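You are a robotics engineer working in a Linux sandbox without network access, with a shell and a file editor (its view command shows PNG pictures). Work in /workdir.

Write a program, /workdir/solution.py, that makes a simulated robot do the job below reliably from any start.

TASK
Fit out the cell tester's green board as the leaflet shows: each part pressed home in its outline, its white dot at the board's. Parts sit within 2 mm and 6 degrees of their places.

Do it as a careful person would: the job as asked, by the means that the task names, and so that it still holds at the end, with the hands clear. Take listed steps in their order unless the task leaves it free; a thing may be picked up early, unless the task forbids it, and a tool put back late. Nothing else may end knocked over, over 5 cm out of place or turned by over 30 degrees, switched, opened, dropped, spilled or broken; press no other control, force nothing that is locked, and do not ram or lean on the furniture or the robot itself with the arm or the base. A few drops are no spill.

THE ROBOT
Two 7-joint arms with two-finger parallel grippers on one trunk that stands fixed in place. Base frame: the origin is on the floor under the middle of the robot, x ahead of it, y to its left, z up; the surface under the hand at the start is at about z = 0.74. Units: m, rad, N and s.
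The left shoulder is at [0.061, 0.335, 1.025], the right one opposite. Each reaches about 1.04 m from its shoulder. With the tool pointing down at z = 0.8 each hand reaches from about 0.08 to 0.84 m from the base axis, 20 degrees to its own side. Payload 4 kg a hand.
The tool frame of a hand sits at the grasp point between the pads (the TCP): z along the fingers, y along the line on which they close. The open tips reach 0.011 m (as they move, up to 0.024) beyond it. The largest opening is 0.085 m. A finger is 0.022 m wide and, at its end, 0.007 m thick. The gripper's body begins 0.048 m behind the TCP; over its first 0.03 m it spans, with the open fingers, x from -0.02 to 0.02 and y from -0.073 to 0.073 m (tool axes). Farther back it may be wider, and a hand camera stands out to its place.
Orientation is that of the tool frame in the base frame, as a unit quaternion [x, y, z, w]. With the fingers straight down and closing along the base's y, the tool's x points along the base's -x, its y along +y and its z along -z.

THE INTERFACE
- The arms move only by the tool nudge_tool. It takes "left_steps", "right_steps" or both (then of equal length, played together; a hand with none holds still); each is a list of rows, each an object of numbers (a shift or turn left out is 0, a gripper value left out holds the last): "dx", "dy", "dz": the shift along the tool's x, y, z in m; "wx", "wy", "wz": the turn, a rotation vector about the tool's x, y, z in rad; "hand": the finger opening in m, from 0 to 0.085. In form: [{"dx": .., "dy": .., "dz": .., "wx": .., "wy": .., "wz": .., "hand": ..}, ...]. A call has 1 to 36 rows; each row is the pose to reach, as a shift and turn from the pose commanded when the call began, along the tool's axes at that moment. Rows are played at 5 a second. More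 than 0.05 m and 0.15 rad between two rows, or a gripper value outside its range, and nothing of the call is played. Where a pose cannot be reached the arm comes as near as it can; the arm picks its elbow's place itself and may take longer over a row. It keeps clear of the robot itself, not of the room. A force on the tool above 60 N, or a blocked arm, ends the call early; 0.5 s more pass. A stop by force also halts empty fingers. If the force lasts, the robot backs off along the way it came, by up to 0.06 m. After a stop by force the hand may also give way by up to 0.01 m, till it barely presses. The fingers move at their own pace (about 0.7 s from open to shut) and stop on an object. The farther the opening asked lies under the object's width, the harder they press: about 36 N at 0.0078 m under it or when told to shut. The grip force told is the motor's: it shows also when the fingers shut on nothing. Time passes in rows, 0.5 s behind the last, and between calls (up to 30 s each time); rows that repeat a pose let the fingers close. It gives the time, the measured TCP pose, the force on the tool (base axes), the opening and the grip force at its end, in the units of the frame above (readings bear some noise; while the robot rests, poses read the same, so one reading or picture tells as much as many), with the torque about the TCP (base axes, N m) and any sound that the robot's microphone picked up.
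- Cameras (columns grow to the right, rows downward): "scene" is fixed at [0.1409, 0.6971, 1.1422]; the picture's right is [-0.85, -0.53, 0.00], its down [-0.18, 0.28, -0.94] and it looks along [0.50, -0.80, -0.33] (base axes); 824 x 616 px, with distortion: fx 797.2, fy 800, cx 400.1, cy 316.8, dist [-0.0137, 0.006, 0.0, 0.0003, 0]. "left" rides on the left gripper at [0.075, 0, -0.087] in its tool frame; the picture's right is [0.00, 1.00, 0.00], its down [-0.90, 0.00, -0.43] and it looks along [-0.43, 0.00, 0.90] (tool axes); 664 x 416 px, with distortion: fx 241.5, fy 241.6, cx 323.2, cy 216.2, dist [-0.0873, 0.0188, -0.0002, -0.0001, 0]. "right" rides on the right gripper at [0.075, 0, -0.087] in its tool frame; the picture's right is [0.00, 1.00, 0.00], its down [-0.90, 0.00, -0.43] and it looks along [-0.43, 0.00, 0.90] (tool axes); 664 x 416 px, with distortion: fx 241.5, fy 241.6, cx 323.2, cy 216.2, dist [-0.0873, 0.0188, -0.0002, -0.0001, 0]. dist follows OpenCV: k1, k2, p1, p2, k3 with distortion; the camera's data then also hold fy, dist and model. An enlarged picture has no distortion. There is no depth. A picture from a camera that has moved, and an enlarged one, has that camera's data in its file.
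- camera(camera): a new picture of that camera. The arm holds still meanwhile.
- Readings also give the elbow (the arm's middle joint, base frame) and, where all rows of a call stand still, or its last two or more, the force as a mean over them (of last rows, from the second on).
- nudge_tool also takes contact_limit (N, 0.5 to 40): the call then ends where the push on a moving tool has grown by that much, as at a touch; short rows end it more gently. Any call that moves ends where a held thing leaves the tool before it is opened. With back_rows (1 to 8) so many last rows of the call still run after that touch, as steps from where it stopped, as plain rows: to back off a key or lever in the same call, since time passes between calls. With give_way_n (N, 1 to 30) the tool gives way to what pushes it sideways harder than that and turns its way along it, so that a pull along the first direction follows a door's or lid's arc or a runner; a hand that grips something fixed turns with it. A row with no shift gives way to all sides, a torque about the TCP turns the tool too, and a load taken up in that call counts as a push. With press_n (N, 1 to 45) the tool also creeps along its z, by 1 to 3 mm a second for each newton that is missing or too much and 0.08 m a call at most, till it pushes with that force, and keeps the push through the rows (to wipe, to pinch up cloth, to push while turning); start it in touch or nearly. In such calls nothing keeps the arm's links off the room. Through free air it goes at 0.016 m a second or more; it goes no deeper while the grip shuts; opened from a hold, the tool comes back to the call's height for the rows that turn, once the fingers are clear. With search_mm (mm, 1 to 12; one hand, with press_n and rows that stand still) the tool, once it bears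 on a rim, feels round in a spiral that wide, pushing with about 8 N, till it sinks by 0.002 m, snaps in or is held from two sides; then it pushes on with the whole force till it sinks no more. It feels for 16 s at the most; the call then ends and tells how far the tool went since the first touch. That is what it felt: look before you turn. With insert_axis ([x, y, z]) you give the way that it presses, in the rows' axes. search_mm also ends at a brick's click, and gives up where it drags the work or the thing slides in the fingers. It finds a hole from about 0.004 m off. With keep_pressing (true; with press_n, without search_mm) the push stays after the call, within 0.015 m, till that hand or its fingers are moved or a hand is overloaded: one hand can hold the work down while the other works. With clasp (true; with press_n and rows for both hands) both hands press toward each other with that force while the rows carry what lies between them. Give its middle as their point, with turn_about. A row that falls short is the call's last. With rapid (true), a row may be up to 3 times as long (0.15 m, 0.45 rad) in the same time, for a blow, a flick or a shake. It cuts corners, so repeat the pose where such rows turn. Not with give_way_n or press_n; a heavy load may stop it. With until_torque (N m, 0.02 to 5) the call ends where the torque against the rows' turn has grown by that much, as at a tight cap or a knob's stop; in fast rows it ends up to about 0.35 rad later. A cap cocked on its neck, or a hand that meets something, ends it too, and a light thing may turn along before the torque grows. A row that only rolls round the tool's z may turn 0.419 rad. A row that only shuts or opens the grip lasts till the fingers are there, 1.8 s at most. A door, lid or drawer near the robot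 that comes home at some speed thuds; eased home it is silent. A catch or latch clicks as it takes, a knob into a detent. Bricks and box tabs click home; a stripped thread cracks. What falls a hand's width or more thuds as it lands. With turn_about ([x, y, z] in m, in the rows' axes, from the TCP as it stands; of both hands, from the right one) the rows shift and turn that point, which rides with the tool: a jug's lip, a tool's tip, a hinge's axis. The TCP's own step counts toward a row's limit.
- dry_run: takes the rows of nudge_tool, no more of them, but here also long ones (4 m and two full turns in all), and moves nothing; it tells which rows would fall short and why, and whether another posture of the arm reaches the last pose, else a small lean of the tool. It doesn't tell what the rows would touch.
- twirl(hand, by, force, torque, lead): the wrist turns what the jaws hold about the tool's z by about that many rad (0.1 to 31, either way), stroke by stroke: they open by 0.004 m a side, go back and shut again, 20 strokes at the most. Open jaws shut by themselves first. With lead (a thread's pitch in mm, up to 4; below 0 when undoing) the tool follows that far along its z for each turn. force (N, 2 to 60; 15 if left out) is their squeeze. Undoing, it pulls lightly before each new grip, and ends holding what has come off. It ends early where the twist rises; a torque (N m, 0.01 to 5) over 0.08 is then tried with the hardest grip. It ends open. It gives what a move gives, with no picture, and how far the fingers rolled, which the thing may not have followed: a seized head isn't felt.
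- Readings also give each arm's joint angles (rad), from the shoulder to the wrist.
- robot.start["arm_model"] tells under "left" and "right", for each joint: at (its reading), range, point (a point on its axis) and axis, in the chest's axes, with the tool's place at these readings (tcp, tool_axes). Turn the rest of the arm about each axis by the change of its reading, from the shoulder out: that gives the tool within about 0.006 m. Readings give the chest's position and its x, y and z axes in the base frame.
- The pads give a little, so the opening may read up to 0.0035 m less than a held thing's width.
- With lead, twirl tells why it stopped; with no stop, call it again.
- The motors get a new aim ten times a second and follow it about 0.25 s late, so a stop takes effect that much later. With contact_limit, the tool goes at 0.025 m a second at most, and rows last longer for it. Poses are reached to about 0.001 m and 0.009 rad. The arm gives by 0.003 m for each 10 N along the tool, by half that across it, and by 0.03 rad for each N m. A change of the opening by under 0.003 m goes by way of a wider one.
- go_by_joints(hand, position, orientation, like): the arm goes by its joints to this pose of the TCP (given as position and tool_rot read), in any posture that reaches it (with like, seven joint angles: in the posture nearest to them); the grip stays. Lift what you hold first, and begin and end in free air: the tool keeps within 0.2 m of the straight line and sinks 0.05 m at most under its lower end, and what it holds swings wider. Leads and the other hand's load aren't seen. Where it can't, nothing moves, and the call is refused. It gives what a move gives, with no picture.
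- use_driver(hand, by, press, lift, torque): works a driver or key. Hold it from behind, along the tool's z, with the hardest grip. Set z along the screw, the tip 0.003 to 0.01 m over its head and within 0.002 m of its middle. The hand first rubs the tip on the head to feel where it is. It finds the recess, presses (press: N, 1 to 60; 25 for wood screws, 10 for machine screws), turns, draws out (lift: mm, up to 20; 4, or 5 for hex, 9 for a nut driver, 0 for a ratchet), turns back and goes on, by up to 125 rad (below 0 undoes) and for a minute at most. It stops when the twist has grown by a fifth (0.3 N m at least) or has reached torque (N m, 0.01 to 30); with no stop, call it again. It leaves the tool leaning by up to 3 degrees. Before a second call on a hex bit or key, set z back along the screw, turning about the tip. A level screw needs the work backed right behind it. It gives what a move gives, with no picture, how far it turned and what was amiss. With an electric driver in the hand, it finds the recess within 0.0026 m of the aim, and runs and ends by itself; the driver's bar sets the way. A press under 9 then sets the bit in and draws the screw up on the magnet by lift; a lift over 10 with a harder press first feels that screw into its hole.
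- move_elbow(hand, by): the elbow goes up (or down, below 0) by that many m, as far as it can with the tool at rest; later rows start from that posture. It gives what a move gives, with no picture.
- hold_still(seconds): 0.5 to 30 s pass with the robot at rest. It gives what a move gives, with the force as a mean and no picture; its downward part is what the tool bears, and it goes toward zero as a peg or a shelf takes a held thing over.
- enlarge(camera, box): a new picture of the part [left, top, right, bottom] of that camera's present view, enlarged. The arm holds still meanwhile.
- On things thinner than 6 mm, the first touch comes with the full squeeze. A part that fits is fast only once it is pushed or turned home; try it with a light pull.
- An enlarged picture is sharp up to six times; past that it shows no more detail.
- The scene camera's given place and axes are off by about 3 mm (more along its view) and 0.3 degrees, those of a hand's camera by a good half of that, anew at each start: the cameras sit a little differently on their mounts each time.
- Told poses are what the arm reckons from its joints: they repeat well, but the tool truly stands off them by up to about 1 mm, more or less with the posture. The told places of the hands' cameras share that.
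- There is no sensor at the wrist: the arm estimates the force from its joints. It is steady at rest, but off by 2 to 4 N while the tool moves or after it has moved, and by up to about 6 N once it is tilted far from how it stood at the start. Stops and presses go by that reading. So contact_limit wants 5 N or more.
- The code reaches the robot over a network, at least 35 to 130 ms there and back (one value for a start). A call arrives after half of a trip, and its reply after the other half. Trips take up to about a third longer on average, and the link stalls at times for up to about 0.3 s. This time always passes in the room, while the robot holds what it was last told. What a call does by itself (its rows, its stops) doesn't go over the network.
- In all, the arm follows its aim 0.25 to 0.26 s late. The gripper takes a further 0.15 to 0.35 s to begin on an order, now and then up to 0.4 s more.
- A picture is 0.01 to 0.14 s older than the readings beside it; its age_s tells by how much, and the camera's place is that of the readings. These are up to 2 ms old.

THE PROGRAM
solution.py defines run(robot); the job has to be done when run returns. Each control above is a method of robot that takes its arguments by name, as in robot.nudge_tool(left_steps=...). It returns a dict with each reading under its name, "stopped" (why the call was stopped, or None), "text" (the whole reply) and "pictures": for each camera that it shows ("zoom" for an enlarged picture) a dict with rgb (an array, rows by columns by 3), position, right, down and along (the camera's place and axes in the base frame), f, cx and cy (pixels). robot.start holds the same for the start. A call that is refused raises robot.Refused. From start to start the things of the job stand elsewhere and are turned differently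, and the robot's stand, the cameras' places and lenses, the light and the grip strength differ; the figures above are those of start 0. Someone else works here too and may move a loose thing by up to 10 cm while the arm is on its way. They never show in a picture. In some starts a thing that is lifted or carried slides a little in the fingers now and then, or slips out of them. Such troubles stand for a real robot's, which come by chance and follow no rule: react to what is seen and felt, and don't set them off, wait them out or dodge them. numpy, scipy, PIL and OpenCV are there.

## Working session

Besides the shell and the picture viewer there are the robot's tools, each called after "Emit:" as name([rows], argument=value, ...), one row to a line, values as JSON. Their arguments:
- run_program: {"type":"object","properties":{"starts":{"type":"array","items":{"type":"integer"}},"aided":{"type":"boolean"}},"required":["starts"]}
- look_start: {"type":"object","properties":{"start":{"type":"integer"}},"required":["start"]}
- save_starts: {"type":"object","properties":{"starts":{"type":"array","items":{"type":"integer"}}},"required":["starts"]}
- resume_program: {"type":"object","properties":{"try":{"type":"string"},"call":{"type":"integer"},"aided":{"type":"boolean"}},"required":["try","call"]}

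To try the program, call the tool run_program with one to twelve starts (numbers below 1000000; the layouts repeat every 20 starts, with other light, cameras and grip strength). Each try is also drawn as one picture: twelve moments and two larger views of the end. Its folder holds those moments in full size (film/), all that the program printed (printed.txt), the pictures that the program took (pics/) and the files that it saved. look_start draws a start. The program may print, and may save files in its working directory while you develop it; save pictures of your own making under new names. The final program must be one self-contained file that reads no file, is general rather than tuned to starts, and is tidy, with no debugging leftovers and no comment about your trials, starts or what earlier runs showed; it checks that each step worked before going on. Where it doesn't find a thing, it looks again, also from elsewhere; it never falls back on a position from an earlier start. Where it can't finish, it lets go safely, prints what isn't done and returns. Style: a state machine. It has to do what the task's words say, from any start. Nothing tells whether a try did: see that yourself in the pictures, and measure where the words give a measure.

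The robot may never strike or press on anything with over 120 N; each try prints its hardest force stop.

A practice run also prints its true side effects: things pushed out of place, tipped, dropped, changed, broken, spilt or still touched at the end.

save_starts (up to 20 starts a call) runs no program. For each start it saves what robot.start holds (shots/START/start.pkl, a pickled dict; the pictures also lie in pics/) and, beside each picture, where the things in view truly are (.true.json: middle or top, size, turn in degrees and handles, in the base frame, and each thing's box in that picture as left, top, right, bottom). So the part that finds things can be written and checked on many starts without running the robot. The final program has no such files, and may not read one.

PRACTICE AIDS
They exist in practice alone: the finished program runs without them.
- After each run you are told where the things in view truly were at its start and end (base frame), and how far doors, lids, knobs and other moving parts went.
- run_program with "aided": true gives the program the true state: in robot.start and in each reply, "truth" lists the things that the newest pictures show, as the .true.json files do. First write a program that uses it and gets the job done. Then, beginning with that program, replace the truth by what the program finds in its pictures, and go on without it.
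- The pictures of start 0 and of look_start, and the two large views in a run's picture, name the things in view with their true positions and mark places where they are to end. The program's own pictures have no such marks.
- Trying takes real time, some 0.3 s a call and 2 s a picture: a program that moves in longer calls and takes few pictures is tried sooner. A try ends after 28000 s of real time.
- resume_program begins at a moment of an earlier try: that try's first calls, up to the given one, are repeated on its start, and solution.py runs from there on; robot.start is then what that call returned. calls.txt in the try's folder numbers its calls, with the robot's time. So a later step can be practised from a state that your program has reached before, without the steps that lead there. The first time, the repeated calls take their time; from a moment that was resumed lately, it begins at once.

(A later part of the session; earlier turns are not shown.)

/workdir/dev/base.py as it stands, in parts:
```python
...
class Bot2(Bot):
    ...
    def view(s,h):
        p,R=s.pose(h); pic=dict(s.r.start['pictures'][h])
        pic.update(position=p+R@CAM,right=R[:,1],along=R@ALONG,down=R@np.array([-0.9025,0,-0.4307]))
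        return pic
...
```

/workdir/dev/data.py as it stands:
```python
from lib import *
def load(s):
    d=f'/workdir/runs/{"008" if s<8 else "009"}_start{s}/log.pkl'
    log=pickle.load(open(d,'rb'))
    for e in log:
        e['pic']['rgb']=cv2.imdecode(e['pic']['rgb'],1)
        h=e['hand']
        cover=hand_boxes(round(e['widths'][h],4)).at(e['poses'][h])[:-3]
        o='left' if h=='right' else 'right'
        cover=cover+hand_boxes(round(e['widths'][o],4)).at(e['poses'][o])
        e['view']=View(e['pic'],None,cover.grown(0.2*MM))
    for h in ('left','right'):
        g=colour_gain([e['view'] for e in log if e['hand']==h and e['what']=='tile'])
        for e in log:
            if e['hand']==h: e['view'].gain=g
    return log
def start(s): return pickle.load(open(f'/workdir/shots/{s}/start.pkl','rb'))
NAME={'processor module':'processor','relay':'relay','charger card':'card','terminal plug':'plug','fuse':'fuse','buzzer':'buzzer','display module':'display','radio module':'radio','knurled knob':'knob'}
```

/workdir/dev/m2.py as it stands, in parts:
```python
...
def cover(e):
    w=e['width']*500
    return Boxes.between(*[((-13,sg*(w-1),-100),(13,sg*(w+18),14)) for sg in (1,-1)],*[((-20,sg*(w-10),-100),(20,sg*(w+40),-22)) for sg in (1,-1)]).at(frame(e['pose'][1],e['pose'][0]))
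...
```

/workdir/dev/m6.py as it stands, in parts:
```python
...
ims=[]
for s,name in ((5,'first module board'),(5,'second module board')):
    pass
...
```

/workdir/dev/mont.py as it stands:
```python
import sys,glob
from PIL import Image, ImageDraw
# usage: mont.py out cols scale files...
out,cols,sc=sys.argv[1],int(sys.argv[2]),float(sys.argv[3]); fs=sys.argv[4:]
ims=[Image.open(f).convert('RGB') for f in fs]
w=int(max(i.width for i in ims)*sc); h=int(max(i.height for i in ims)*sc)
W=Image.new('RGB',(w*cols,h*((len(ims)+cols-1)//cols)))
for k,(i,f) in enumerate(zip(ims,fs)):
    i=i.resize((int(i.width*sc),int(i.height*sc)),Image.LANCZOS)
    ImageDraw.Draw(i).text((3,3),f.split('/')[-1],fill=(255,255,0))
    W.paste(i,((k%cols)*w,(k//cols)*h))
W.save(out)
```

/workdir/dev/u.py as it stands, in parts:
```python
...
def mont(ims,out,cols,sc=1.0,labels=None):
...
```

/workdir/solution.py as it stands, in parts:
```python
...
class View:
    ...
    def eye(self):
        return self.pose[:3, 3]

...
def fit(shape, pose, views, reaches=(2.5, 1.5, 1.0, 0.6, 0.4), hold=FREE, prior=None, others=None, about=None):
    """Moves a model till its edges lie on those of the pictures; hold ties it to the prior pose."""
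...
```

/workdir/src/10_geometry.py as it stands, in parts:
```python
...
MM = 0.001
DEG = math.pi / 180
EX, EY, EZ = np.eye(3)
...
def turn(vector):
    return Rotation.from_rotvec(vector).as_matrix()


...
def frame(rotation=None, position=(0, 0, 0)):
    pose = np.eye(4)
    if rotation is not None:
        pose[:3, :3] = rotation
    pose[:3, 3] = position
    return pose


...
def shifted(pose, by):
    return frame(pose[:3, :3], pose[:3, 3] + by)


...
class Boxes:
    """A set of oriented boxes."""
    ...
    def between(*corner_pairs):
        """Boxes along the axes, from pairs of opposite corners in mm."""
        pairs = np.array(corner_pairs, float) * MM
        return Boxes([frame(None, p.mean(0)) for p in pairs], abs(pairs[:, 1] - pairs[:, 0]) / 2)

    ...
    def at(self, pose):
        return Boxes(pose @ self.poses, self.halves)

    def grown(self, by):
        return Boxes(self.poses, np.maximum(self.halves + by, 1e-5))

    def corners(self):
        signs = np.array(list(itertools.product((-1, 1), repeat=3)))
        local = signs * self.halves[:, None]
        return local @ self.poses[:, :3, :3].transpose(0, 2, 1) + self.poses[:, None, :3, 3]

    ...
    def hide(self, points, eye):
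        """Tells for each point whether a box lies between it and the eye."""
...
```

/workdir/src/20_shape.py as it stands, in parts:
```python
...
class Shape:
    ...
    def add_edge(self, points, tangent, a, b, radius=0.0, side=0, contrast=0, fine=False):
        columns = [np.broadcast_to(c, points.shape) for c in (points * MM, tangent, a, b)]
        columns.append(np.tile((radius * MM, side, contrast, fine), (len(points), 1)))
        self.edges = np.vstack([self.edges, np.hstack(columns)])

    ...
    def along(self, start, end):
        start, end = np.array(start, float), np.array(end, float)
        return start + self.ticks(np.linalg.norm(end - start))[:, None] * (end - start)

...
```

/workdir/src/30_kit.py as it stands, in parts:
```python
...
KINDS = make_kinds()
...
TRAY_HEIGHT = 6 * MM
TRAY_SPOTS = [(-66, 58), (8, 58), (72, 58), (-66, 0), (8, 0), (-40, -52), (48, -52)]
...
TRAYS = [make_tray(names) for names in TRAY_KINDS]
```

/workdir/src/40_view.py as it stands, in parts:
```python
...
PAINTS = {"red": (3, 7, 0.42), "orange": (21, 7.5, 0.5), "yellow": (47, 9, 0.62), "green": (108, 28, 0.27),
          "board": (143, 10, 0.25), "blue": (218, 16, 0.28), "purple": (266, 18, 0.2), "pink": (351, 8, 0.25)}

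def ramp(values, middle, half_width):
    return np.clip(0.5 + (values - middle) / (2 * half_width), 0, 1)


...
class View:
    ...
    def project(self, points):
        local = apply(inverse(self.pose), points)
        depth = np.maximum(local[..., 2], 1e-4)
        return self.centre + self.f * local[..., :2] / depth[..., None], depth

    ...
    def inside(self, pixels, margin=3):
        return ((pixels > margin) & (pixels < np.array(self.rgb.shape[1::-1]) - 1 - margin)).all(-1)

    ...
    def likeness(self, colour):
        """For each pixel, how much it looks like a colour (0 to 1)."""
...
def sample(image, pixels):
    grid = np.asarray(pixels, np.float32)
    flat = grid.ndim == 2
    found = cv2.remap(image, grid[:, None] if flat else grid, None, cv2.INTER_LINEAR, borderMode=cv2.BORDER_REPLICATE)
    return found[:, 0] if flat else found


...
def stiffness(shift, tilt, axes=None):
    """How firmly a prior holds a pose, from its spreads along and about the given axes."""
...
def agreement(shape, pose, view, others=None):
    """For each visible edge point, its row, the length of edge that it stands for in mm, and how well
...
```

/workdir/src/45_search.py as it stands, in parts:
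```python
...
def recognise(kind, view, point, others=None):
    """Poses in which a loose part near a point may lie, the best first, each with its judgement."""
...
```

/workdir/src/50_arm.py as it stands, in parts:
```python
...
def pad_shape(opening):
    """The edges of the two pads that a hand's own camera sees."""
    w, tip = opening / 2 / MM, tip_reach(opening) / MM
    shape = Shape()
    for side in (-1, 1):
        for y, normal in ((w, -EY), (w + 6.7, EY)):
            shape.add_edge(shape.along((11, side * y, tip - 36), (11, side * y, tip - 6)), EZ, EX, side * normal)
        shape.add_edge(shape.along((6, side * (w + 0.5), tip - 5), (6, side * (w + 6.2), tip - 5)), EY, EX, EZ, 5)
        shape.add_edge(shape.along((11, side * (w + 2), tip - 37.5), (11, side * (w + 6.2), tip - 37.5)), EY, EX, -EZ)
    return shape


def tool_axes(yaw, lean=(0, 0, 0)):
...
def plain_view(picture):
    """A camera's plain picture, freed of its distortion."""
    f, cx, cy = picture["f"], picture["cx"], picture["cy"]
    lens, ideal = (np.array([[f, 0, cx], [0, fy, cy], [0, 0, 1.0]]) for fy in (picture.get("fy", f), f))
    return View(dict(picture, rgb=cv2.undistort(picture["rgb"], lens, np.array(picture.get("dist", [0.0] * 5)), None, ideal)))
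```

View /workdir/v/a.png

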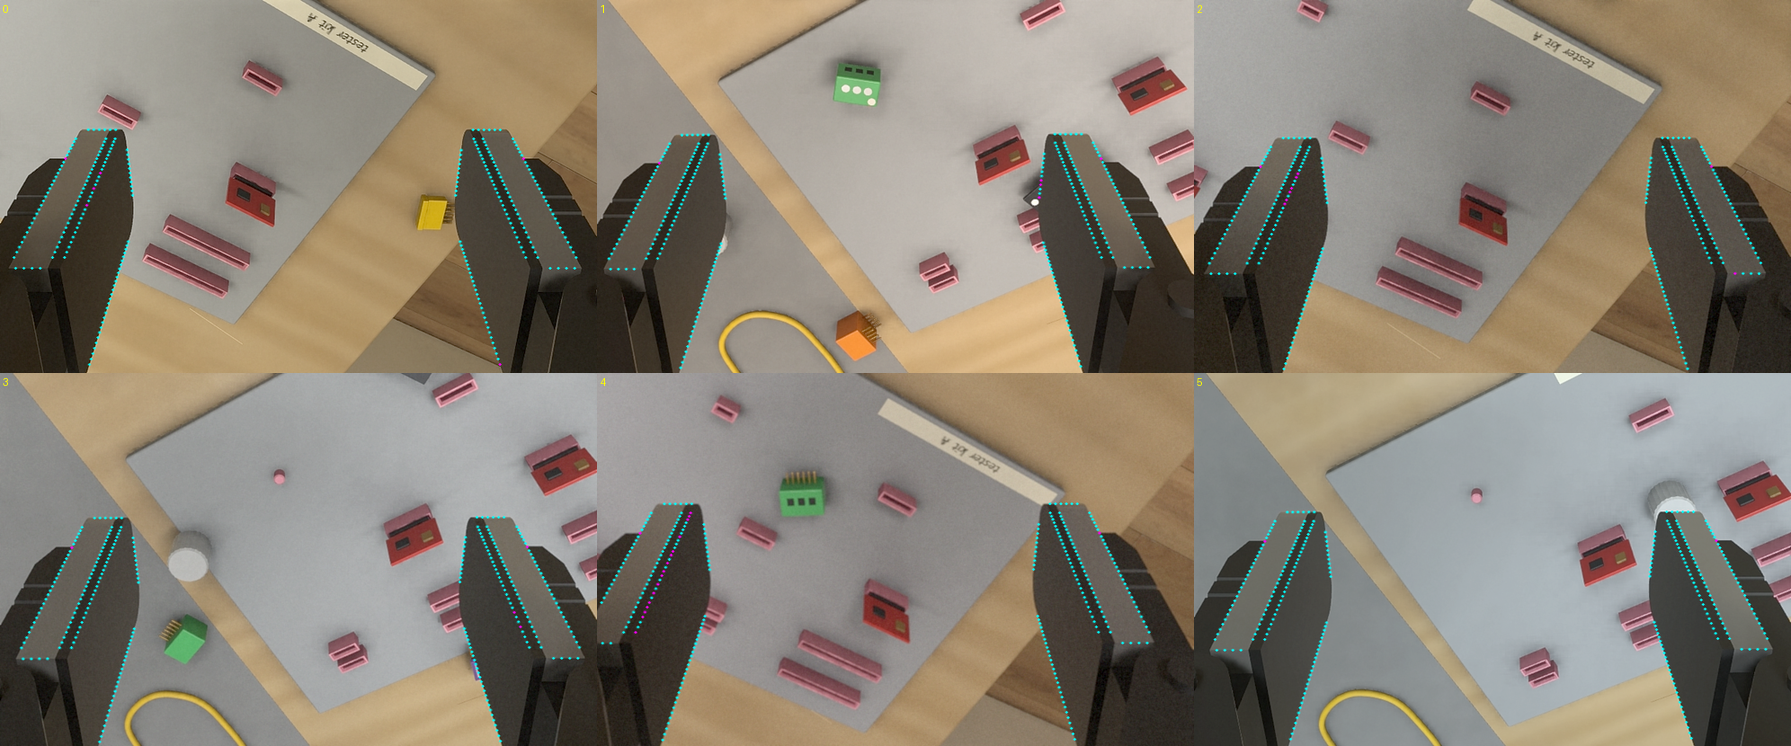

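```bash
cd /workdir && python - <<'E'
s=open('src/50_arm.py').read()
a=s.index("    for side in (-1, 1):\n        for y, normal in ((w, -EY)"); b=s.index("    return shape\n",a)
s=s[:a]+'''    for side in (-1, 1):
        inward = -side * EY
        for x, y, a, b in ((11, w, EX, inward), (11, w + 1.55, EX, EX), (11, w + 6.6, EX, -inward), (-11, w, -EX, inward)):
            shape.add_edge(shape.along((x, side * y, tip - 36), (x, side * y, tip - 6)), EZ, a, b)
        shape.add_edge(shape.along((6, side * (w + 0.5), tip - 5), (6, side * (w + 6.2), tip - 5)), EY, EX, EZ, 5)
        shape.add_edge(shape.along((11, side * (w + 2), tip - 37.5), (11, side * (w + 6.2), tip - 37.5)), EY, EX, -EZ)
        shape.add_edge(shape.along((-6, side * w, tip), (5, side * w, tip)), EX, EZ, inward)
'''+s[b:]
open('src/50_arm.py','w').write(s)
E
cat > src/47_spot.py <<'E'
# ---------------------------------------------------------------- spotting things from above

def disc_mean(image, radius):
    span = np.arange(-math.ceil(radius), math.ceil(radius) + 1)
    disc = (np.hypot(*np.meshgrid(span, span)) <= radius).astype(np.float32)
    return cv2.filter2D(image, -1, disc / disc.sum())


class Chart:
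    """A picture redrawn as seen from straight above, in mm on a level."""

    HALF = 330

    def __init__(self, view, z):
        self.view, self.z = view, z
        self.corner = view.eye[:2] - self.HALF * MM
        span = np.arange(2 * self.HALF)
        self.points = self.place(np.stack(np.meshgrid(span, span), 2))
        self.pixels = view.project(self.points)[0]
        hidden = view.cover.grown(3 * MM).hide(self.points[::6, ::6].reshape(-1, 3), view.eye)
        hidden = cv2.resize(hidden.reshape(self.HALF // 3, -1).astype(np.uint8), self.points.shape[:2]) > 0
        self.seen = view.inside(self.pixels, 1) & ~hidden

    def place(self, cells):
        flat = self.corner + np.asarray(cells) * MM
        return np.concatenate([flat, np.full_like(flat[..., :1], self.z)], -1)

    def paint(self, colour):
        return sample(self.view.likeness(colour), self.pixels) * self.seen

    @functools.cached_property
    def oddness(self):
        """How much each place differs from its surroundings, leaving out the kit's bright colours."""
        picture = sample(self.view.rgb, self.pixels)
        contrast = np.log((cv2.GaussianBlur(picture, (0, 0), 0.8) + np.float32(8)) / (cv2.medianBlur(picture, 71) + np.float32(8)))
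        light = contrast.mean(2)
        odd = np.hypot(light / 0.16, np.linalg.norm(contrast - light[..., None], axis=2) / 0.14)
        painted = cv2.dilate(np.max([self.paint(colour) for colour in PAINTS if colour != "orange"], 0), np.ones((5, 5)))
        return ramp(odd, 0.8, 0.5) * self.seen * (1 - painted)

    def spots(self, kind, least=0.22):
        """Places where a part of this kind may lie, each with its promise."""
        found = self.paint(kind.colour) if kind.colour in PAINTS else self.oddness
        radius = kind.radius / MM
        core, near, far = (disc_mean(found, factor * radius) for factor in (0.7, 1.25, 1.7))
        promise = core - 1.5 * (1.7 ** 2 * far - 1.25 ** 2 * near) / (1.7 ** 2 - 1.25 ** 2)
        promise = cv2.GaussianBlur(promise, (0, 0), 0.2 * radius)
        whole = disc_mean(self.seen.astype(np.float32), radius) > 0.8
        peaks = (promise == cv2.dilate(promise, np.ones((2 * int(radius) + 1,) * 2))) & (promise > least) & whole
        return [(promise[v, u], self.place((u, v))) for v, u in zip(*np.nonzero(peaks))]


E
cat > dev/t5.py <<'E'
from data import *
import time,json
def truth(s,log):
    T={}
    for f in glob.glob(f'/workdir/shots/{s}/pics/*.true.json'):
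        for t in json.load(open(f))['things']: T[(t['name'],tuple(t['centre']))]=t
    return list(T.values())
if __name__=='__main__':
  res={k:[] for k in KINDS}; fp={k:[] for k in KINDS}; ims=[]
  for s in range(int(sys.argv[1]),int(sys.argv[2])):
    log=load(s); T=truth(s,log); B=[t for e in log for t in e['truth'] or [] if 'green main' in t['name']][0]['centre']
    t0=time.time()
    C=[Chart(e['view'],0.752) for e in log if e['what']=='tile']
    for n,k in KINDS.items():
        if n=='card': continue
        sp=[x for c in C for x in c.spots(k)]
        sp=[x for x in sp if -0.27<x[1][0]-B[0]<0.2 and abs(x[1][1]-B[1])<0.5 and not (abs(x[1][0]-B[0])<0.095 and abs(x[1][1]-B[1])<0.13)]
        mine=[t for t in T if NAME.get(t['name'])==n]
        for t in mine:
            m=[(p,np.linalg.norm((q-t['centre'])[:2])*1e3) for p,q in sp if np.linalg.norm((q-t['centre'])[:2])<0.016]
            res[n].append(max(m) if m else (0,0))
            if not m: print('miss',s,n,np.array(t['centre'])-B)
        other=[x for x in sp if all(np.linalg.norm((x[1]-t['centre'])[:2])>0.03 for t in T if t['name'] in NAME)]
        fp[n].append((len(other),max([x[0] for x in other]+[0])))
    if s in (9,16): ims+=[np.dstack([(c.oddness*255).astype(np.uint8)]*3)//2+sample(c.view.rgb,c.pixels)//2*c.seen[...,None] for c in C[:10]]
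  print(time.time()-t0)
  for n in res:
    if res[n]: a=np.array(res[n]); print(n,'promise',np.sort(a[:,0])[:4],'off max',a[:,1].max().round(1),'fp',np.array(fp[n]).mean(0),np.array(fp[n]).max(0))
  if ims: mont(ims,f'v/a{sys.argv[1]}.png',5,0.55)
E
python dev/t5.py 0 10 > v/o1.txt & python dev/t5.py 10 20; wait; cat v/o1.txt
```

```text
miss 13 processor [ 0.1   0.39 -0.01]
8.188508987426758
processor promise [0.   0.24 0.39 0.4 ] off max 11.0 fp [0. 0.] [0 0]
radio promise [0.6  0.67 0.68 0.68] off max 4.9 fp [0. 0.] [0 0]
display promise [0.52 0.6  0.62 0.71] off max 15.6 fp [49.1   0.57] [56.    0.65]
relay promise [0.62 0.67 0.71 0.71] off max 15.5 fp [2.8  0.32] [6.   0.36]
plug promise [0.67 0.69 0.69 0.7 ] off max 7.4 fp [1.6  0.21] [8.   0.81]
fuse promise [0.57 0.63 0.67 0.73] off max 9.0 fp [0. 0.] [0 0]
buzzer promise [0.52 0.52 0.53 0.73] off max 10.7 fp [144.     0.67] [164.     0.83]
knob promise [0.45 0.56 0.67 0.67] off max 6.3 fp [118.6    0.66] [132.     0.72]
miss 2 processor [ 0.08  0.4  -0.01]
miss 5 radio [ 0.11 -0.24 -0.01]
8.434214115142822
processor promise [0.   0.33 0.36 0.37] off max 10.0 fp [0. 0.] [0 0]
radio promise [0.   0.63 0.66 0.67] off max 5.9 fp [0. 0.] [0 0]
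display promise [0.54 0.58 0.59 0.59] off max 14.3 fp [47.1   0.58] [60.   0.7]
relay promise [0.68 0.68 0.71 0.71] off max 7.7 fp [3.   0.32] [4.   0.36]
plug promise [0.65 0.69 0.7  0.71] off max 10.4 fp [1.1  0.17] [4.   0.48]
fuse promise [0.69 0.72 0.74 0.76] off max 11.9 fp [0. 0.] [0 0]
buzzer promise [0.26 0.28 0.49 0.59] off max 11.6 fp [136.9    0.63] [154.     0.77]
knob promise [0.23 0.27 0.57 0.61] off max 12.4 fp [116.7    0.65] [128.     0.68]
```

View /workdir/v/a10.png

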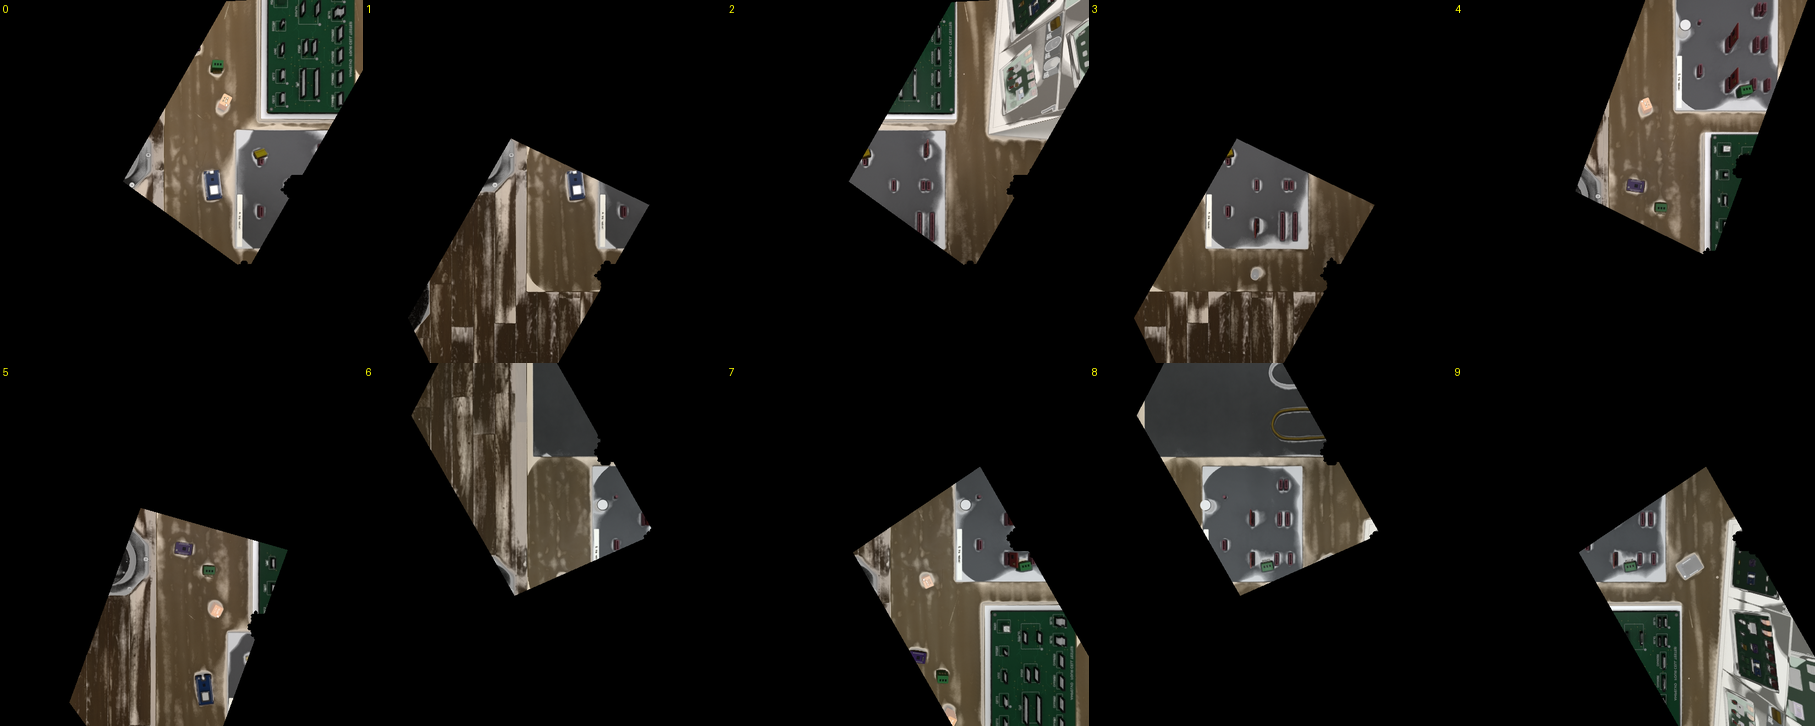

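```bash
cd /workdir && python - <<'E'
s=open('src/47_spot.py').read()
a=s.index("    @functools.cached_property\n    def oddness"); 
s=s[:a]+'''    @functools.cached_property
    def picture(self):
        return cv2.GaussianBlur(sample(self.view.rgb, self.pixels) * np.float32(self.view.gain), (0, 0), 0.8)

    @functools.cached_property
    def darkness(self):
        """How much darker than its surroundings each colourless place is."""
        value = self.picture.max(2)
        around = cv2.morphologyEx(cv2.erode(value, np.ones((3, 3))), cv2.MORPH_CLOSE, np.ones((51, 51))) + 1
        chroma = (value - self.picture.min(2)) / (value + 25)
        return ramp(-value / around, -0.66, 0.14) * ramp(-chroma, -0.25, 0.08) * self.seen

    def rings(self, radius):
        """For each place, how much of a circle round it is an edge."""
        du, dv = (cv2.Sobel(np.log(self.picture + 15), -1, *order, scale=0.16) for order in ((1, 0), (0, 1)))
        total = np.zeros(self.seen.shape, np.float32)
        for angle in np.arange(12) * math.pi / 12:
            c, s = math.cos(angle), math.sin(angle)
            strength = np.maximum(np.linalg.norm(c * du + s * dv, axis=2) - np.linalg.norm(c * dv - s * du, axis=2), 0)
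            clarity = cv2.dilate(strength ** 2 / (strength ** 2 + 0.04 ** 2), np.ones((3, 3))) * self.seen
            for sign in (-1, 1):
                total += np.roll(clarity, (round(sign * radius * s), round(sign * radius * c)), (0, 1)) / 24
        return total

    def spots(self, kind, least=0.25):
        """Places where a part of this kind may lie, each with its promise."""
        found = self.darkness if kind.colour == "black" else self.paint(kind.colour)
        radius = kind.radius / MM
        core, near, far = (disc_mean(found, factor * radius) for factor in (0.7, 1.25, 1.7))
        promise = core - 1.3 * (1.7 ** 2 * far - 1.25 ** 2 * near) / (1.7 ** 2 - 1.25 ** 2)
        promise = cv2.GaussianBlur(promise, (0, 0), 0.2 * radius)
        if kind.name == "knob":
            colourless = disc_mean(found * (1 - self.darkness), 8)
            promise = np.maximum(promise * colourless, cv2.GaussianBlur(self.rings(10), (0, 0), 0.7) * colourless - 0.2)
        whole = disc_mean(self.seen.astype(np.float32), radius) > 0.7
        peaks = (promise == cv2.dilate(promise, np.ones((2 * int(radius) + 1,) * 2))) & (promise > least) & whole
        return [(promise[v, u], self.place((u, v))) for v, u in zip(*np.nonzero(peaks))]


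'''
open('src/47_spot.py','w').write(s)
s=open('dev/t5.py').read()
s=s.replace("c.oddness","c.darkness").replace("        fp[n].append","        if other and max(x[0] for x in other)>0.45: print('fp',s,n,max(other,key=lambda x:x[0])[0].round(2),max(other,key=lambda x:x[0])[1]-B)\n        fp[n].append")
open('dev/t5.py','w').write(s)
E
python dev/t5.py 0 10 > v/o1.txt & python dev/t5.py 10 20; wait; cat v/o1.txt
```

```text
fp 10 knob 0.48 [ 0.04  0.33 -0.01]
fp 11 buzzer 0.5 [ 0.19 -0.21 -0.01]
fp 11 knob 0.63 [ 0.18 -0.27 -0.01]
fp 12 knob 0.56 [ 0.05  0.34 -0.01]
miss 13 processor [ 0.1   0.39 -0.01]
fp 13 display 0.47 [ 0.17 -0.1  -0.01]
fp 13 plug 0.83 [ 0.17 -0.1  -0.01]
fp 13 buzzer 0.46 [ 0.17 -0.08 -0.01]
fp 13 knob 0.58 [ 0.04  0.34 -0.01]
miss 14 processor [ 0.09  0.38 -0.01]
fp 14 knob 0.58 [ 0.05  0.34 -0.01]
fp 15 plug 0.78 [ 0.17 -0.1  -0.01]
fp 15 knob 0.58 [ 0.04  0.34 -0.01]
fp 16 plug 0.57 [ 0.19 -0.17 -0.01]
fp 16 buzzer 0.49 [ 0.18  0.1  -0.01]
fp 16 knob 0.66 [ 0.18 -0.27 -0.01]
fp 17 buzzer 0.45 [-0.07  0.34 -0.01]
fp 17 knob 0.58 [ 0.05  0.34 -0.01]
fp 18 buzzer 0.46 [-0.27 -0.2  -0.01]
fp 18 knob 0.51 [-0.01 -0.2  -0.01]
fp 19 knob 0.57 [ 0.05  0.34 -0.01]
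10.028719663619995
processor promise [0.   0.   0.39 0.4 ] off max 12.0 fp [0. 0.] [0 0]
radio promise [0.6  0.67 0.68 0.68] off max 4.9 fp [0. 0.] [0 0]
display promise [0.78 0.78 0.78 0.79] off max 11.1 fp [2.3  0.37] [6.   0.47]
relay promise [0.62 0.67 0.71 0.71] off max 15.5 fp [2.9  0.33] [7.   0.38]
plug promise [0.67 0.69 0.69 0.7 ] off max 7.4 fp [1.8  0.22] [9.   0.83]
fuse promise [0.57 0.63 0.67 0.74] off max 9.0 fp [0. 0.] [0 0]
buzzer promise [0.65 0.68 0.71 0.71] off max 5.5 fp [11.    0.45] [18.   0.5]
knob promise [0.75 0.78 0.78 0.78] off max 9.4 fp [59.    0.57] [75.    0.66]
fp 0 plug 0.51 [ 0.19 -0.06 -0.01]
fp 0 buzzer 0.47 [ 0.18 -0.06 -0.01]
fp 0 knob 0.53 [ 0.03  0.15 -0.01]
fp 1 buzzer 0.46 [ 0.19 -0.11 -0.01]
fp 1 knob 0.59 [ 0.05  0.34 -0.01]
fp 3 knob 0.5 [ 0.02  0.32 -0.01]
fp 4 plug 0.48 [ 0.15 -0.11 -0.01]
miss 4 buzzer [ 0.07  0.41 -0.01]
fp 4 knob 0.6 [ 0.04  0.35 -0.01]
fp 5 buzzer 0.52 [ 0.2   0.07 -0.01]
fp 5 knob 0.55 [ 0.05 -0.35 -0.01]
fp 6 plug 0.54 [ 0.19 -0.08 -0.01]
fp 6 buzzer 0.46 [ 0.18 -0.06 -0.01]
fp 6 knob 0.58 [ 0.04  0.34 -0.01]
fp 7 buzzer 0.48 [-0.26 -0.03 -0.01]
fp 7 knob 0.57 [ 0.05  0.34 -0.01]
fp 8 knob 0.57 [ 0.05  0.34 -0.01]
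fp 9 knob 0.57 [ 0.05  0.34 -0.01]
10.256999969482422
processor promise [0.33 0.34 0.36 0.37] off max 10.0 fp [0. 0.] [0 0]
radio promise [0.46 0.63 0.66 0.67] off max 7.9 fp [0. 0.] [0 0]
display promise [0.64 0.71 0.74 0.76] off max 8.3 fp [1.7  0.34] [4.   0.43]
relay promise [0.68 0.68 0.71 0.71] off max 7.7 fp [2.9  0.34] [4.   0.38]
plug promise [0.65 0.69 0.7  0.71] off max 10.4 fp [1.3  0.19] [4.   0.54]
fuse promise [0.69 0.72 0.74 0.76] off max 11.9 fp [0. 0.] [0 0]
buzzer promise [0.   0.59 0.71 0.72] off max 5.0 fp [6.8  0.43] [13.    0.52]
knob promise [0.69 0.74 0.78 0.78] off max 6.4 fp [54.1   0.55] [68.   0.6]
```

```bash
cd /workdir
python - <<'E'
s=open('/workdir/src/47_spot.py').read()
s+='''def mosaic(views, colour, z):
    """How much each place on a level of the workspace looks like a colour, and whether it was seen."""
    x, y = (np.arange(low, high, MOSAIC_CELL) for low, high in WORKSPACE)
    points = np.stack([*np.meshgrid(x, y), np.full((len(y), len(x)), z)], 2)
    total, count = np.zeros((2, len(y), len(x)), np.float32)
    for view in views:
        pixels = view.project(points)[0]
        seen = view.inside(pixels)
        total += sample(view.likeness(colour), pixels) * seen
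        count += seen
    return total / np.maximum(count, 1), count > 0


def placements(image, z, patches, yaws, count=1, apart=0.15):
    """The poses on a level at which a pattern of weighted rectangles (x, y, width, depth in mm) fits a mosaic best."""
    signs = np.array([(-1, -1), (1, -1), (1, 1), (-1, 1)]) / 2
    outlines = [(rectangle[:2] + signs * rectangle[2:]) * MM / MOSAIC_CELL for rectangle, _ in patches]
    half = math.ceil(np.linalg.norm(outlines, axis=2).max())
    best, best_yaw = np.full(image.shape, -np.inf), np.zeros(image.shape)
    for yaw in yaws:
        pattern = np.zeros((2 * half + 1,) * 2, np.float32)
        for outline, (_, weight) in zip(outlines, patches):
            cv2.fillConvexPoly(pattern, np.round(outline @ turn(yaw * EZ)[:2, :2].T + half).astype(np.int32), weight)
        score = cv2.filter2D(image, -1, pattern / pattern[pattern > 0].sum(), borderType=cv2.BORDER_CONSTANT)
        best_yaw[score > best] = yaw
        best = np.maximum(best, score)
    found = []
    for _ in range(count):
        v, u = np.unravel_index(best.argmax(), best.shape)
        place = WORKSPACE[0][0] + u * MOSAIC_CELL, WORKSPACE[1][0] + v * MOSAIC_CELL, z
        found.append((best[v, u], frame(turn(best_yaw[v, u] * EZ), place)))
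        cv2.circle(best, (int(u), int(v)), round(apart / MOSAIC_CELL), -1e9, -1)
    return found


def edge_share(shape, pose, views, others=None):
    """The share of a model's visible edges that the pictures show."""
    _, lengths, marks = (np.concatenate(column) for column in zip(*(agreement(shape, pose, view, others) for view in views)))
    return lengths @ marks / max(lengths.sum(), 10)


def rough_board(views, z):
    green, _ = mosaic(views, "board", z)
    score, pose = placements(green, z, [((0, 0, 250, 180), -1), ((0, 0, 220, 150), 1)], np.arange(-180, 0, 5) * DEG)[0]
    return pose if score > 0.3 else None


def find_trays(views, level):
    """The trays that the pictures show, each as its model and pose."""
    pink, _ = mosaic(views, "pink", level + TRAY_HEIGHT + 5 * MM)
    holders = [((x, y, 26, 12), 1) for x, y in TRAY_SPOTS]
    trays = []
    for score, pose in placements(pink, level + TRAY_HEIGHT, holders, np.arange(0, 360, 4) * DEG, 2):
        hold = stiffness((0.01, 0.01, 0.0005), (0.002, 0.002, 0.1))
        starts = [shifted(pose, step) for step in 3 * MM * np.array([EX, -EX, EY, -EY])]
        fits = [(tray, fit(tray, start, views, (6, 4, 2.5, 1.5, 1), hold)) for tray in TRAYS for start in starts]
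        share, k = max((edge_share(tray, fitted, views), k) for k, (tray, fitted) in enumerate(fits))
        if share > 0.25:
            trays.append(fits[k])
    return trays


def find_leaflet(views, board, level):
    """The room that the leaflet's stand takes up: a slanted slab on the paper's lower edge behind the board."""
    grey, seen = mosaic(views, "grey", level + 3 * MM)
    behind = np.arange(*WORKSPACE[0], MOSAIC_CELL) > board[0, 3] + 0.09
    margin = [((-8, 0, 12, 420), -1), ((6, 0, 12, 420), 1)]
    score, foot = placements(((grey - 0.5) * seen * behind).astype(np.float32), level, margin, np.arange(-40, 41, 2) * DEG)[0]
    if score < 0.25:
        foot = frame(None, (board[0, 3] + 0.15, board[1, 3], level))
    return Boxes.between(((-3, -225, -30), (120, 225, 305))).at(foot @ frame(turn(EY * 23 * DEG)))


'''
s=s.replace("def disc_mean","WORKSPACE = (0.2, 1.15), (-0.8, 0.8)\nMOSAIC_CELL = 2 * MM\n\n\ndef disc_mean",1)
open('/workdir/src/47_spot.py','w').write(s)
E
cat > dev/t6.py <<'E'
from data import *
from t5 import truth
import time
ims=[]
for s in range(int(sys.argv[1]),int(sys.argv[2])):
    log=load(s); T=truth(s,log)+[t for e in log for t in e['truth'] or []]; B=[t for t in T if 'green main' in t['name']][0]['centre']
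    t0=time.time()
    sv=plain_view(start(s)['pictures']['scene']); b=rough_board([sv],0.7616); t1=time.time()
    V=[e['view'] for e in log if e['what']=='tile']
    tr=find_trays(V,0.74); t2=time.time(); L=find_leaflet(V,b,0.74)
    o=f'{s} {(b[:2,3]-B[:2])*1e3} {np.degrees(np.arctan2(b[1,0],b[0,0])):.0f} |'
    for sh,P in tr:
        t=[t for t in T if t['name']==('first','second')[TRAYS.index(sh)]+' module board'][0]
        o+=f' {(P[:2,3]-t["centre"][:2])*1e3} {np.degrees(np.arctan2(P[1,0],P[0,0]))-t["yaw"]:.1f} {edge_share(sh,P,V):.2f}'
    print(o,f'{t1-t0:.1f} {t2-t1:.1f}')
    im=gam(sv.rgb).copy(); c=sv.project(L.corners()[0])[0]
    for i,j in ((0,1),(2,3),(0,2),(1,3)): cv2.line(im,tuple(c[i].astype(int)),tuple(c[j].astype(int)),(255,0,255),2)
    ims.append(im[60:480,:520])
mont(ims,f'v/a{sys.argv[1]}.png',5,0.65)
E
python dev/t6.py 0 10 > v/o1.txt & python dev/t6.py 10 20; wait; cat v/o1.txt; python dev/mont.py v/a.png 1 1 v/a0.png v/a10.png
```

```text
0 [-12.   6.] -90 | [-1.25 -2.8 ] -0.8 0.50 [-0.23 -3.32] -0.1 0.58 0.5 6.0
1 [4. 4.] -90 | [ 0.38 -1.06] -0.2 0.47 [-0.58 -0.96] 0.3 0.53 0.6 5.8Traceback (most recent call last):
  File "/workdir/dev/t6.py", line 10, in <module>
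    tr=find_trays(V,0.74); t2=time.time(); L=find_leaflet(V,b,0.74)
                                             ~~~~~~~~~~~~^^^^^^^^^^
  File "/workdir/src/47_spot.py", line 139, in find_leaflet
    behind = np.arange(*WORKSPACE[0], MOSAIC_CELL) > board[0, 3] + 0.09
                                                     ~~~~~^^^^^^
TypeError: 'NoneType' object is not subscriptable
Traceback (most recent call last):
  File "/workdir/dev/t6.py", line 10, in <module>
    tr=find_trays(V,0.74); t2=time.time(); L=find_leaflet(V,b,0.74)
                                             ~~~~~~~~~~~~^^^^^^^^^^
  File "/workdir/src/47_spot.py", line 139, in find_leaflet
    behind = np.arange(*WORKSPACE[0], MOSAIC_CELL) > board[0, 3] + 0.09
                                                     ~~~~~^^^^^^
TypeError: 'NoneType' object is not subscriptable
```

View /workdir/v/a.png

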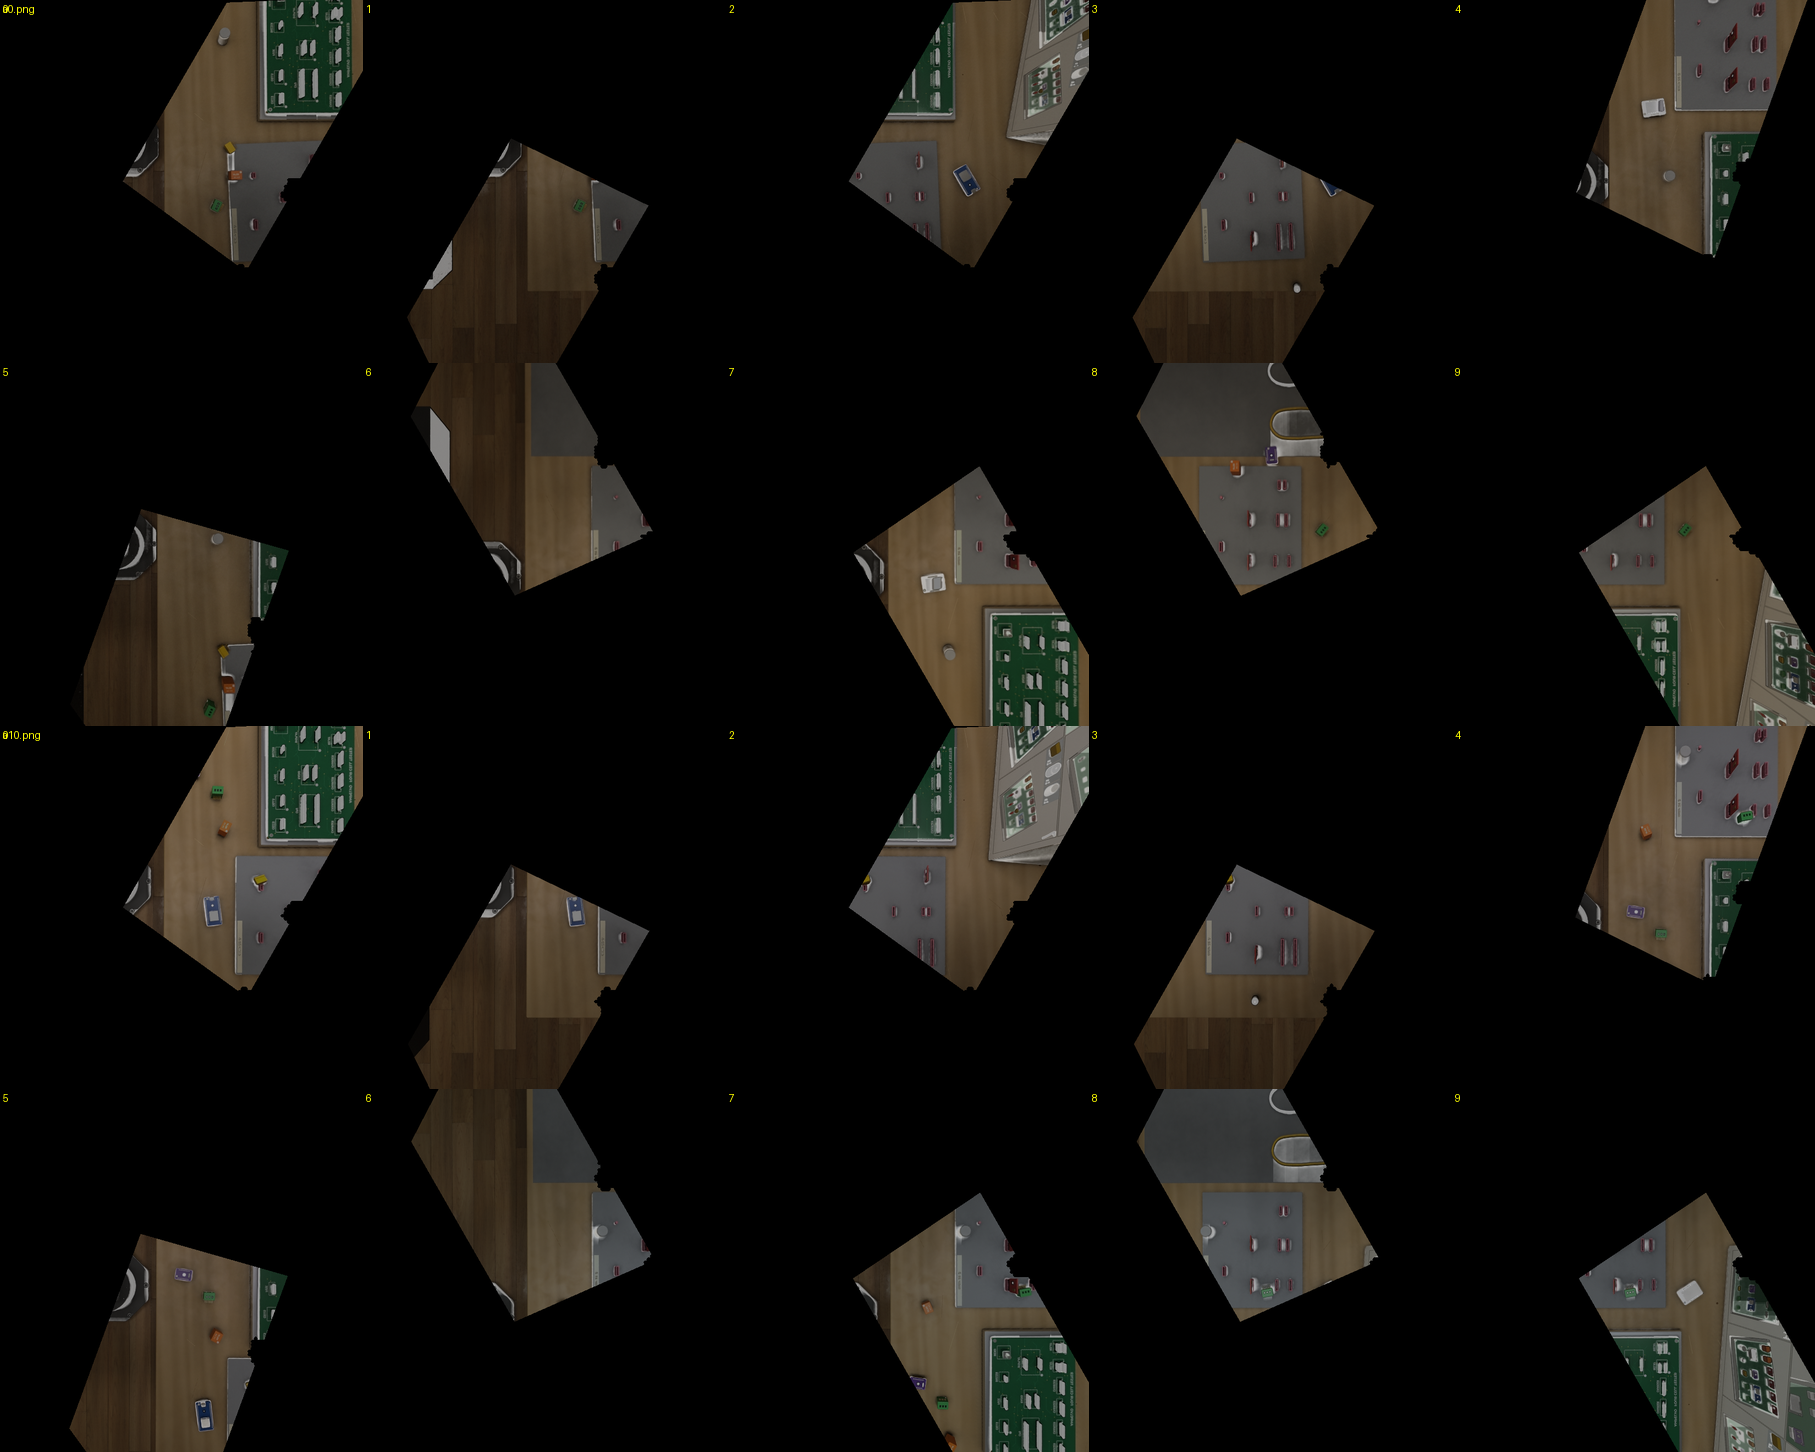

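```bash
cd /workdir && sed -i 's/"board": (143, 10, 0.25)/"board": (135, 30, 0.22)/' src/40_view.py && python - <<'E'
s=open('/workdir/src/47_spot.py').read()
s=s.replace('''        starts = [shifted(pose, step) for step in 3 * MM * np.array([EX, -EX, EY, -EY])]
        fits = [(tray, fit(tray, start, views, (6, 4, 2.5, 1.5, 1), hold)) for tray in TRAYS for start in starts]
        share, k = max((edge_share(tray, fitted, views), k) for k, (tray, fitted) in enumerate(fits))
''','''        near = sorted(views, key=lambda view: np.linalg.norm(view.project(pose[:3, 3])[0] - np.array(view.rgb.shape[1::-1]) / 2))[:3]
        starts = [shifted(pose, step) for step in 3 * MM * np.array([EX, -EX, EY, -EY])]
        fits = [(tray, fit(tray, start, near, (6, 4, 2.5, 1.5, 1), hold)) for tray in TRAYS for start in starts]
        share, k = max((edge_share(tray, fitted, near), k) for k, (tray, fitted) in enumerate(fits))
''')
open('/workdir/src/47_spot.py','w').write(s)
E
rm v/a.png v/a0.png v/a10.png; python dev/t6.py 0 10 > v/o1.txt & python dev/t6.py 10 20; wait; cat v/o1.txt; python dev/mont.py v/a.png 1 1 v/a0.png v/a10.png
```

```text
10 [ 2. -2.] -90 | [ 1.34 -0.88] -0.0 0.43 [ 0.32 -2.63] -0.2 0.42 0.6 3.3
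11 [ 2. -6.] -90 | [2.42 1.37] -0.1 0.47 [3.9  0.67] -0.7 0.39 0.6 3.1
12 [4. 2.] -90 | [1.21 0.28] -0.3 0.48 [-0.58 -0.45] -0.3 0.48 0.5 3.2
13 [2. 6.] -90 | [ 0.29 -0.11] -0.2 0.46 [-0.68  0.34] -0.1 0.50 0.6 3.4
14 [ 0. -8.] -90 | [-1.13  2.03] 0.2 0.48 [-1.51 -3.24] -0.1 0.43 0.6 3.4
15 [-2. -4.] -90 | [-1.75 -0.96] 0.0 0.45 [-3.88 -1.17] -0.1 0.36 0.6 3.2
16 [-2. -8.] -90 | [0.82 2.29] 0.5 0.40 [-0.22 -0.13] 0.2 0.38 0.6 3.4
17 [ 0. 10.] -90 | [0.85 0.65] 0.1 0.49 [0.29 1.92] 0.7 0.39 0.6 3.5
18 [ 4. -0.] -90 | [0.98 4.73] -0.0 0.47 [ 1.56 -0.38] -0.0 0.49 0.6 3.2
19 [-8.  4.] -90 | [-1.18  1.64] 0.2 0.51 [-0.08  0.36] -0.0 0.50 0.6 3.3
0 [-12.   8.] -90 | [-0.9  -2.86] -0.4 0.52 [-1.18 -2.71] 0.0 0.55 0.6 3.3
1 [4. 4.] -90 | [ 0.12 -1.05] -0.3 0.47 [ 0.53 -1.71] 0.1 0.51 0.5 3.3
2 [-10.  -2.] -90 | [-0.66  0.72] -0.1 0.55 [-0.8   0.28] -0.2 0.53 0.5 3.2
3 [-10.  -2.] -90 | [-1.88  1.76] -0.1 0.52 [ 0.57 -0.46] 0.5 0.45 0.6 3.4
4 [ -6. -10.] -90 | [-0.96 -1.05] -0.1 0.52 [-1.61 -1.72] 0.1 0.58 0.6 3.4
5 [  4. -10.] -90 | [-0.65 -3.4 ] 0.3 0.50 [-1.12 -5.4 ] 0.2 0.43 0.6 3.2
6 [2. 8.] -90 | [-1.36  1.28] 0.4 0.44 [ 0.27 -1.39] -0.1 0.48 0.6 3.4
7 [-4. -4.] -90 | [ 2.66 -3.46] 0.0 0.44 [0.86 0.3 ] 0.8 0.37 0.6 3.5
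8 [2. 0.] -90 | [-1.69  2.09] 0.1 0.43 [ 0.2 -3.9] -0.3 0.43 0.6 3.3
9 [2. 0.] -90 | [0.68 2.29] 0.1 0.43 [-1.7  -0.02] -0.3 0.49 0.6 3.3
```

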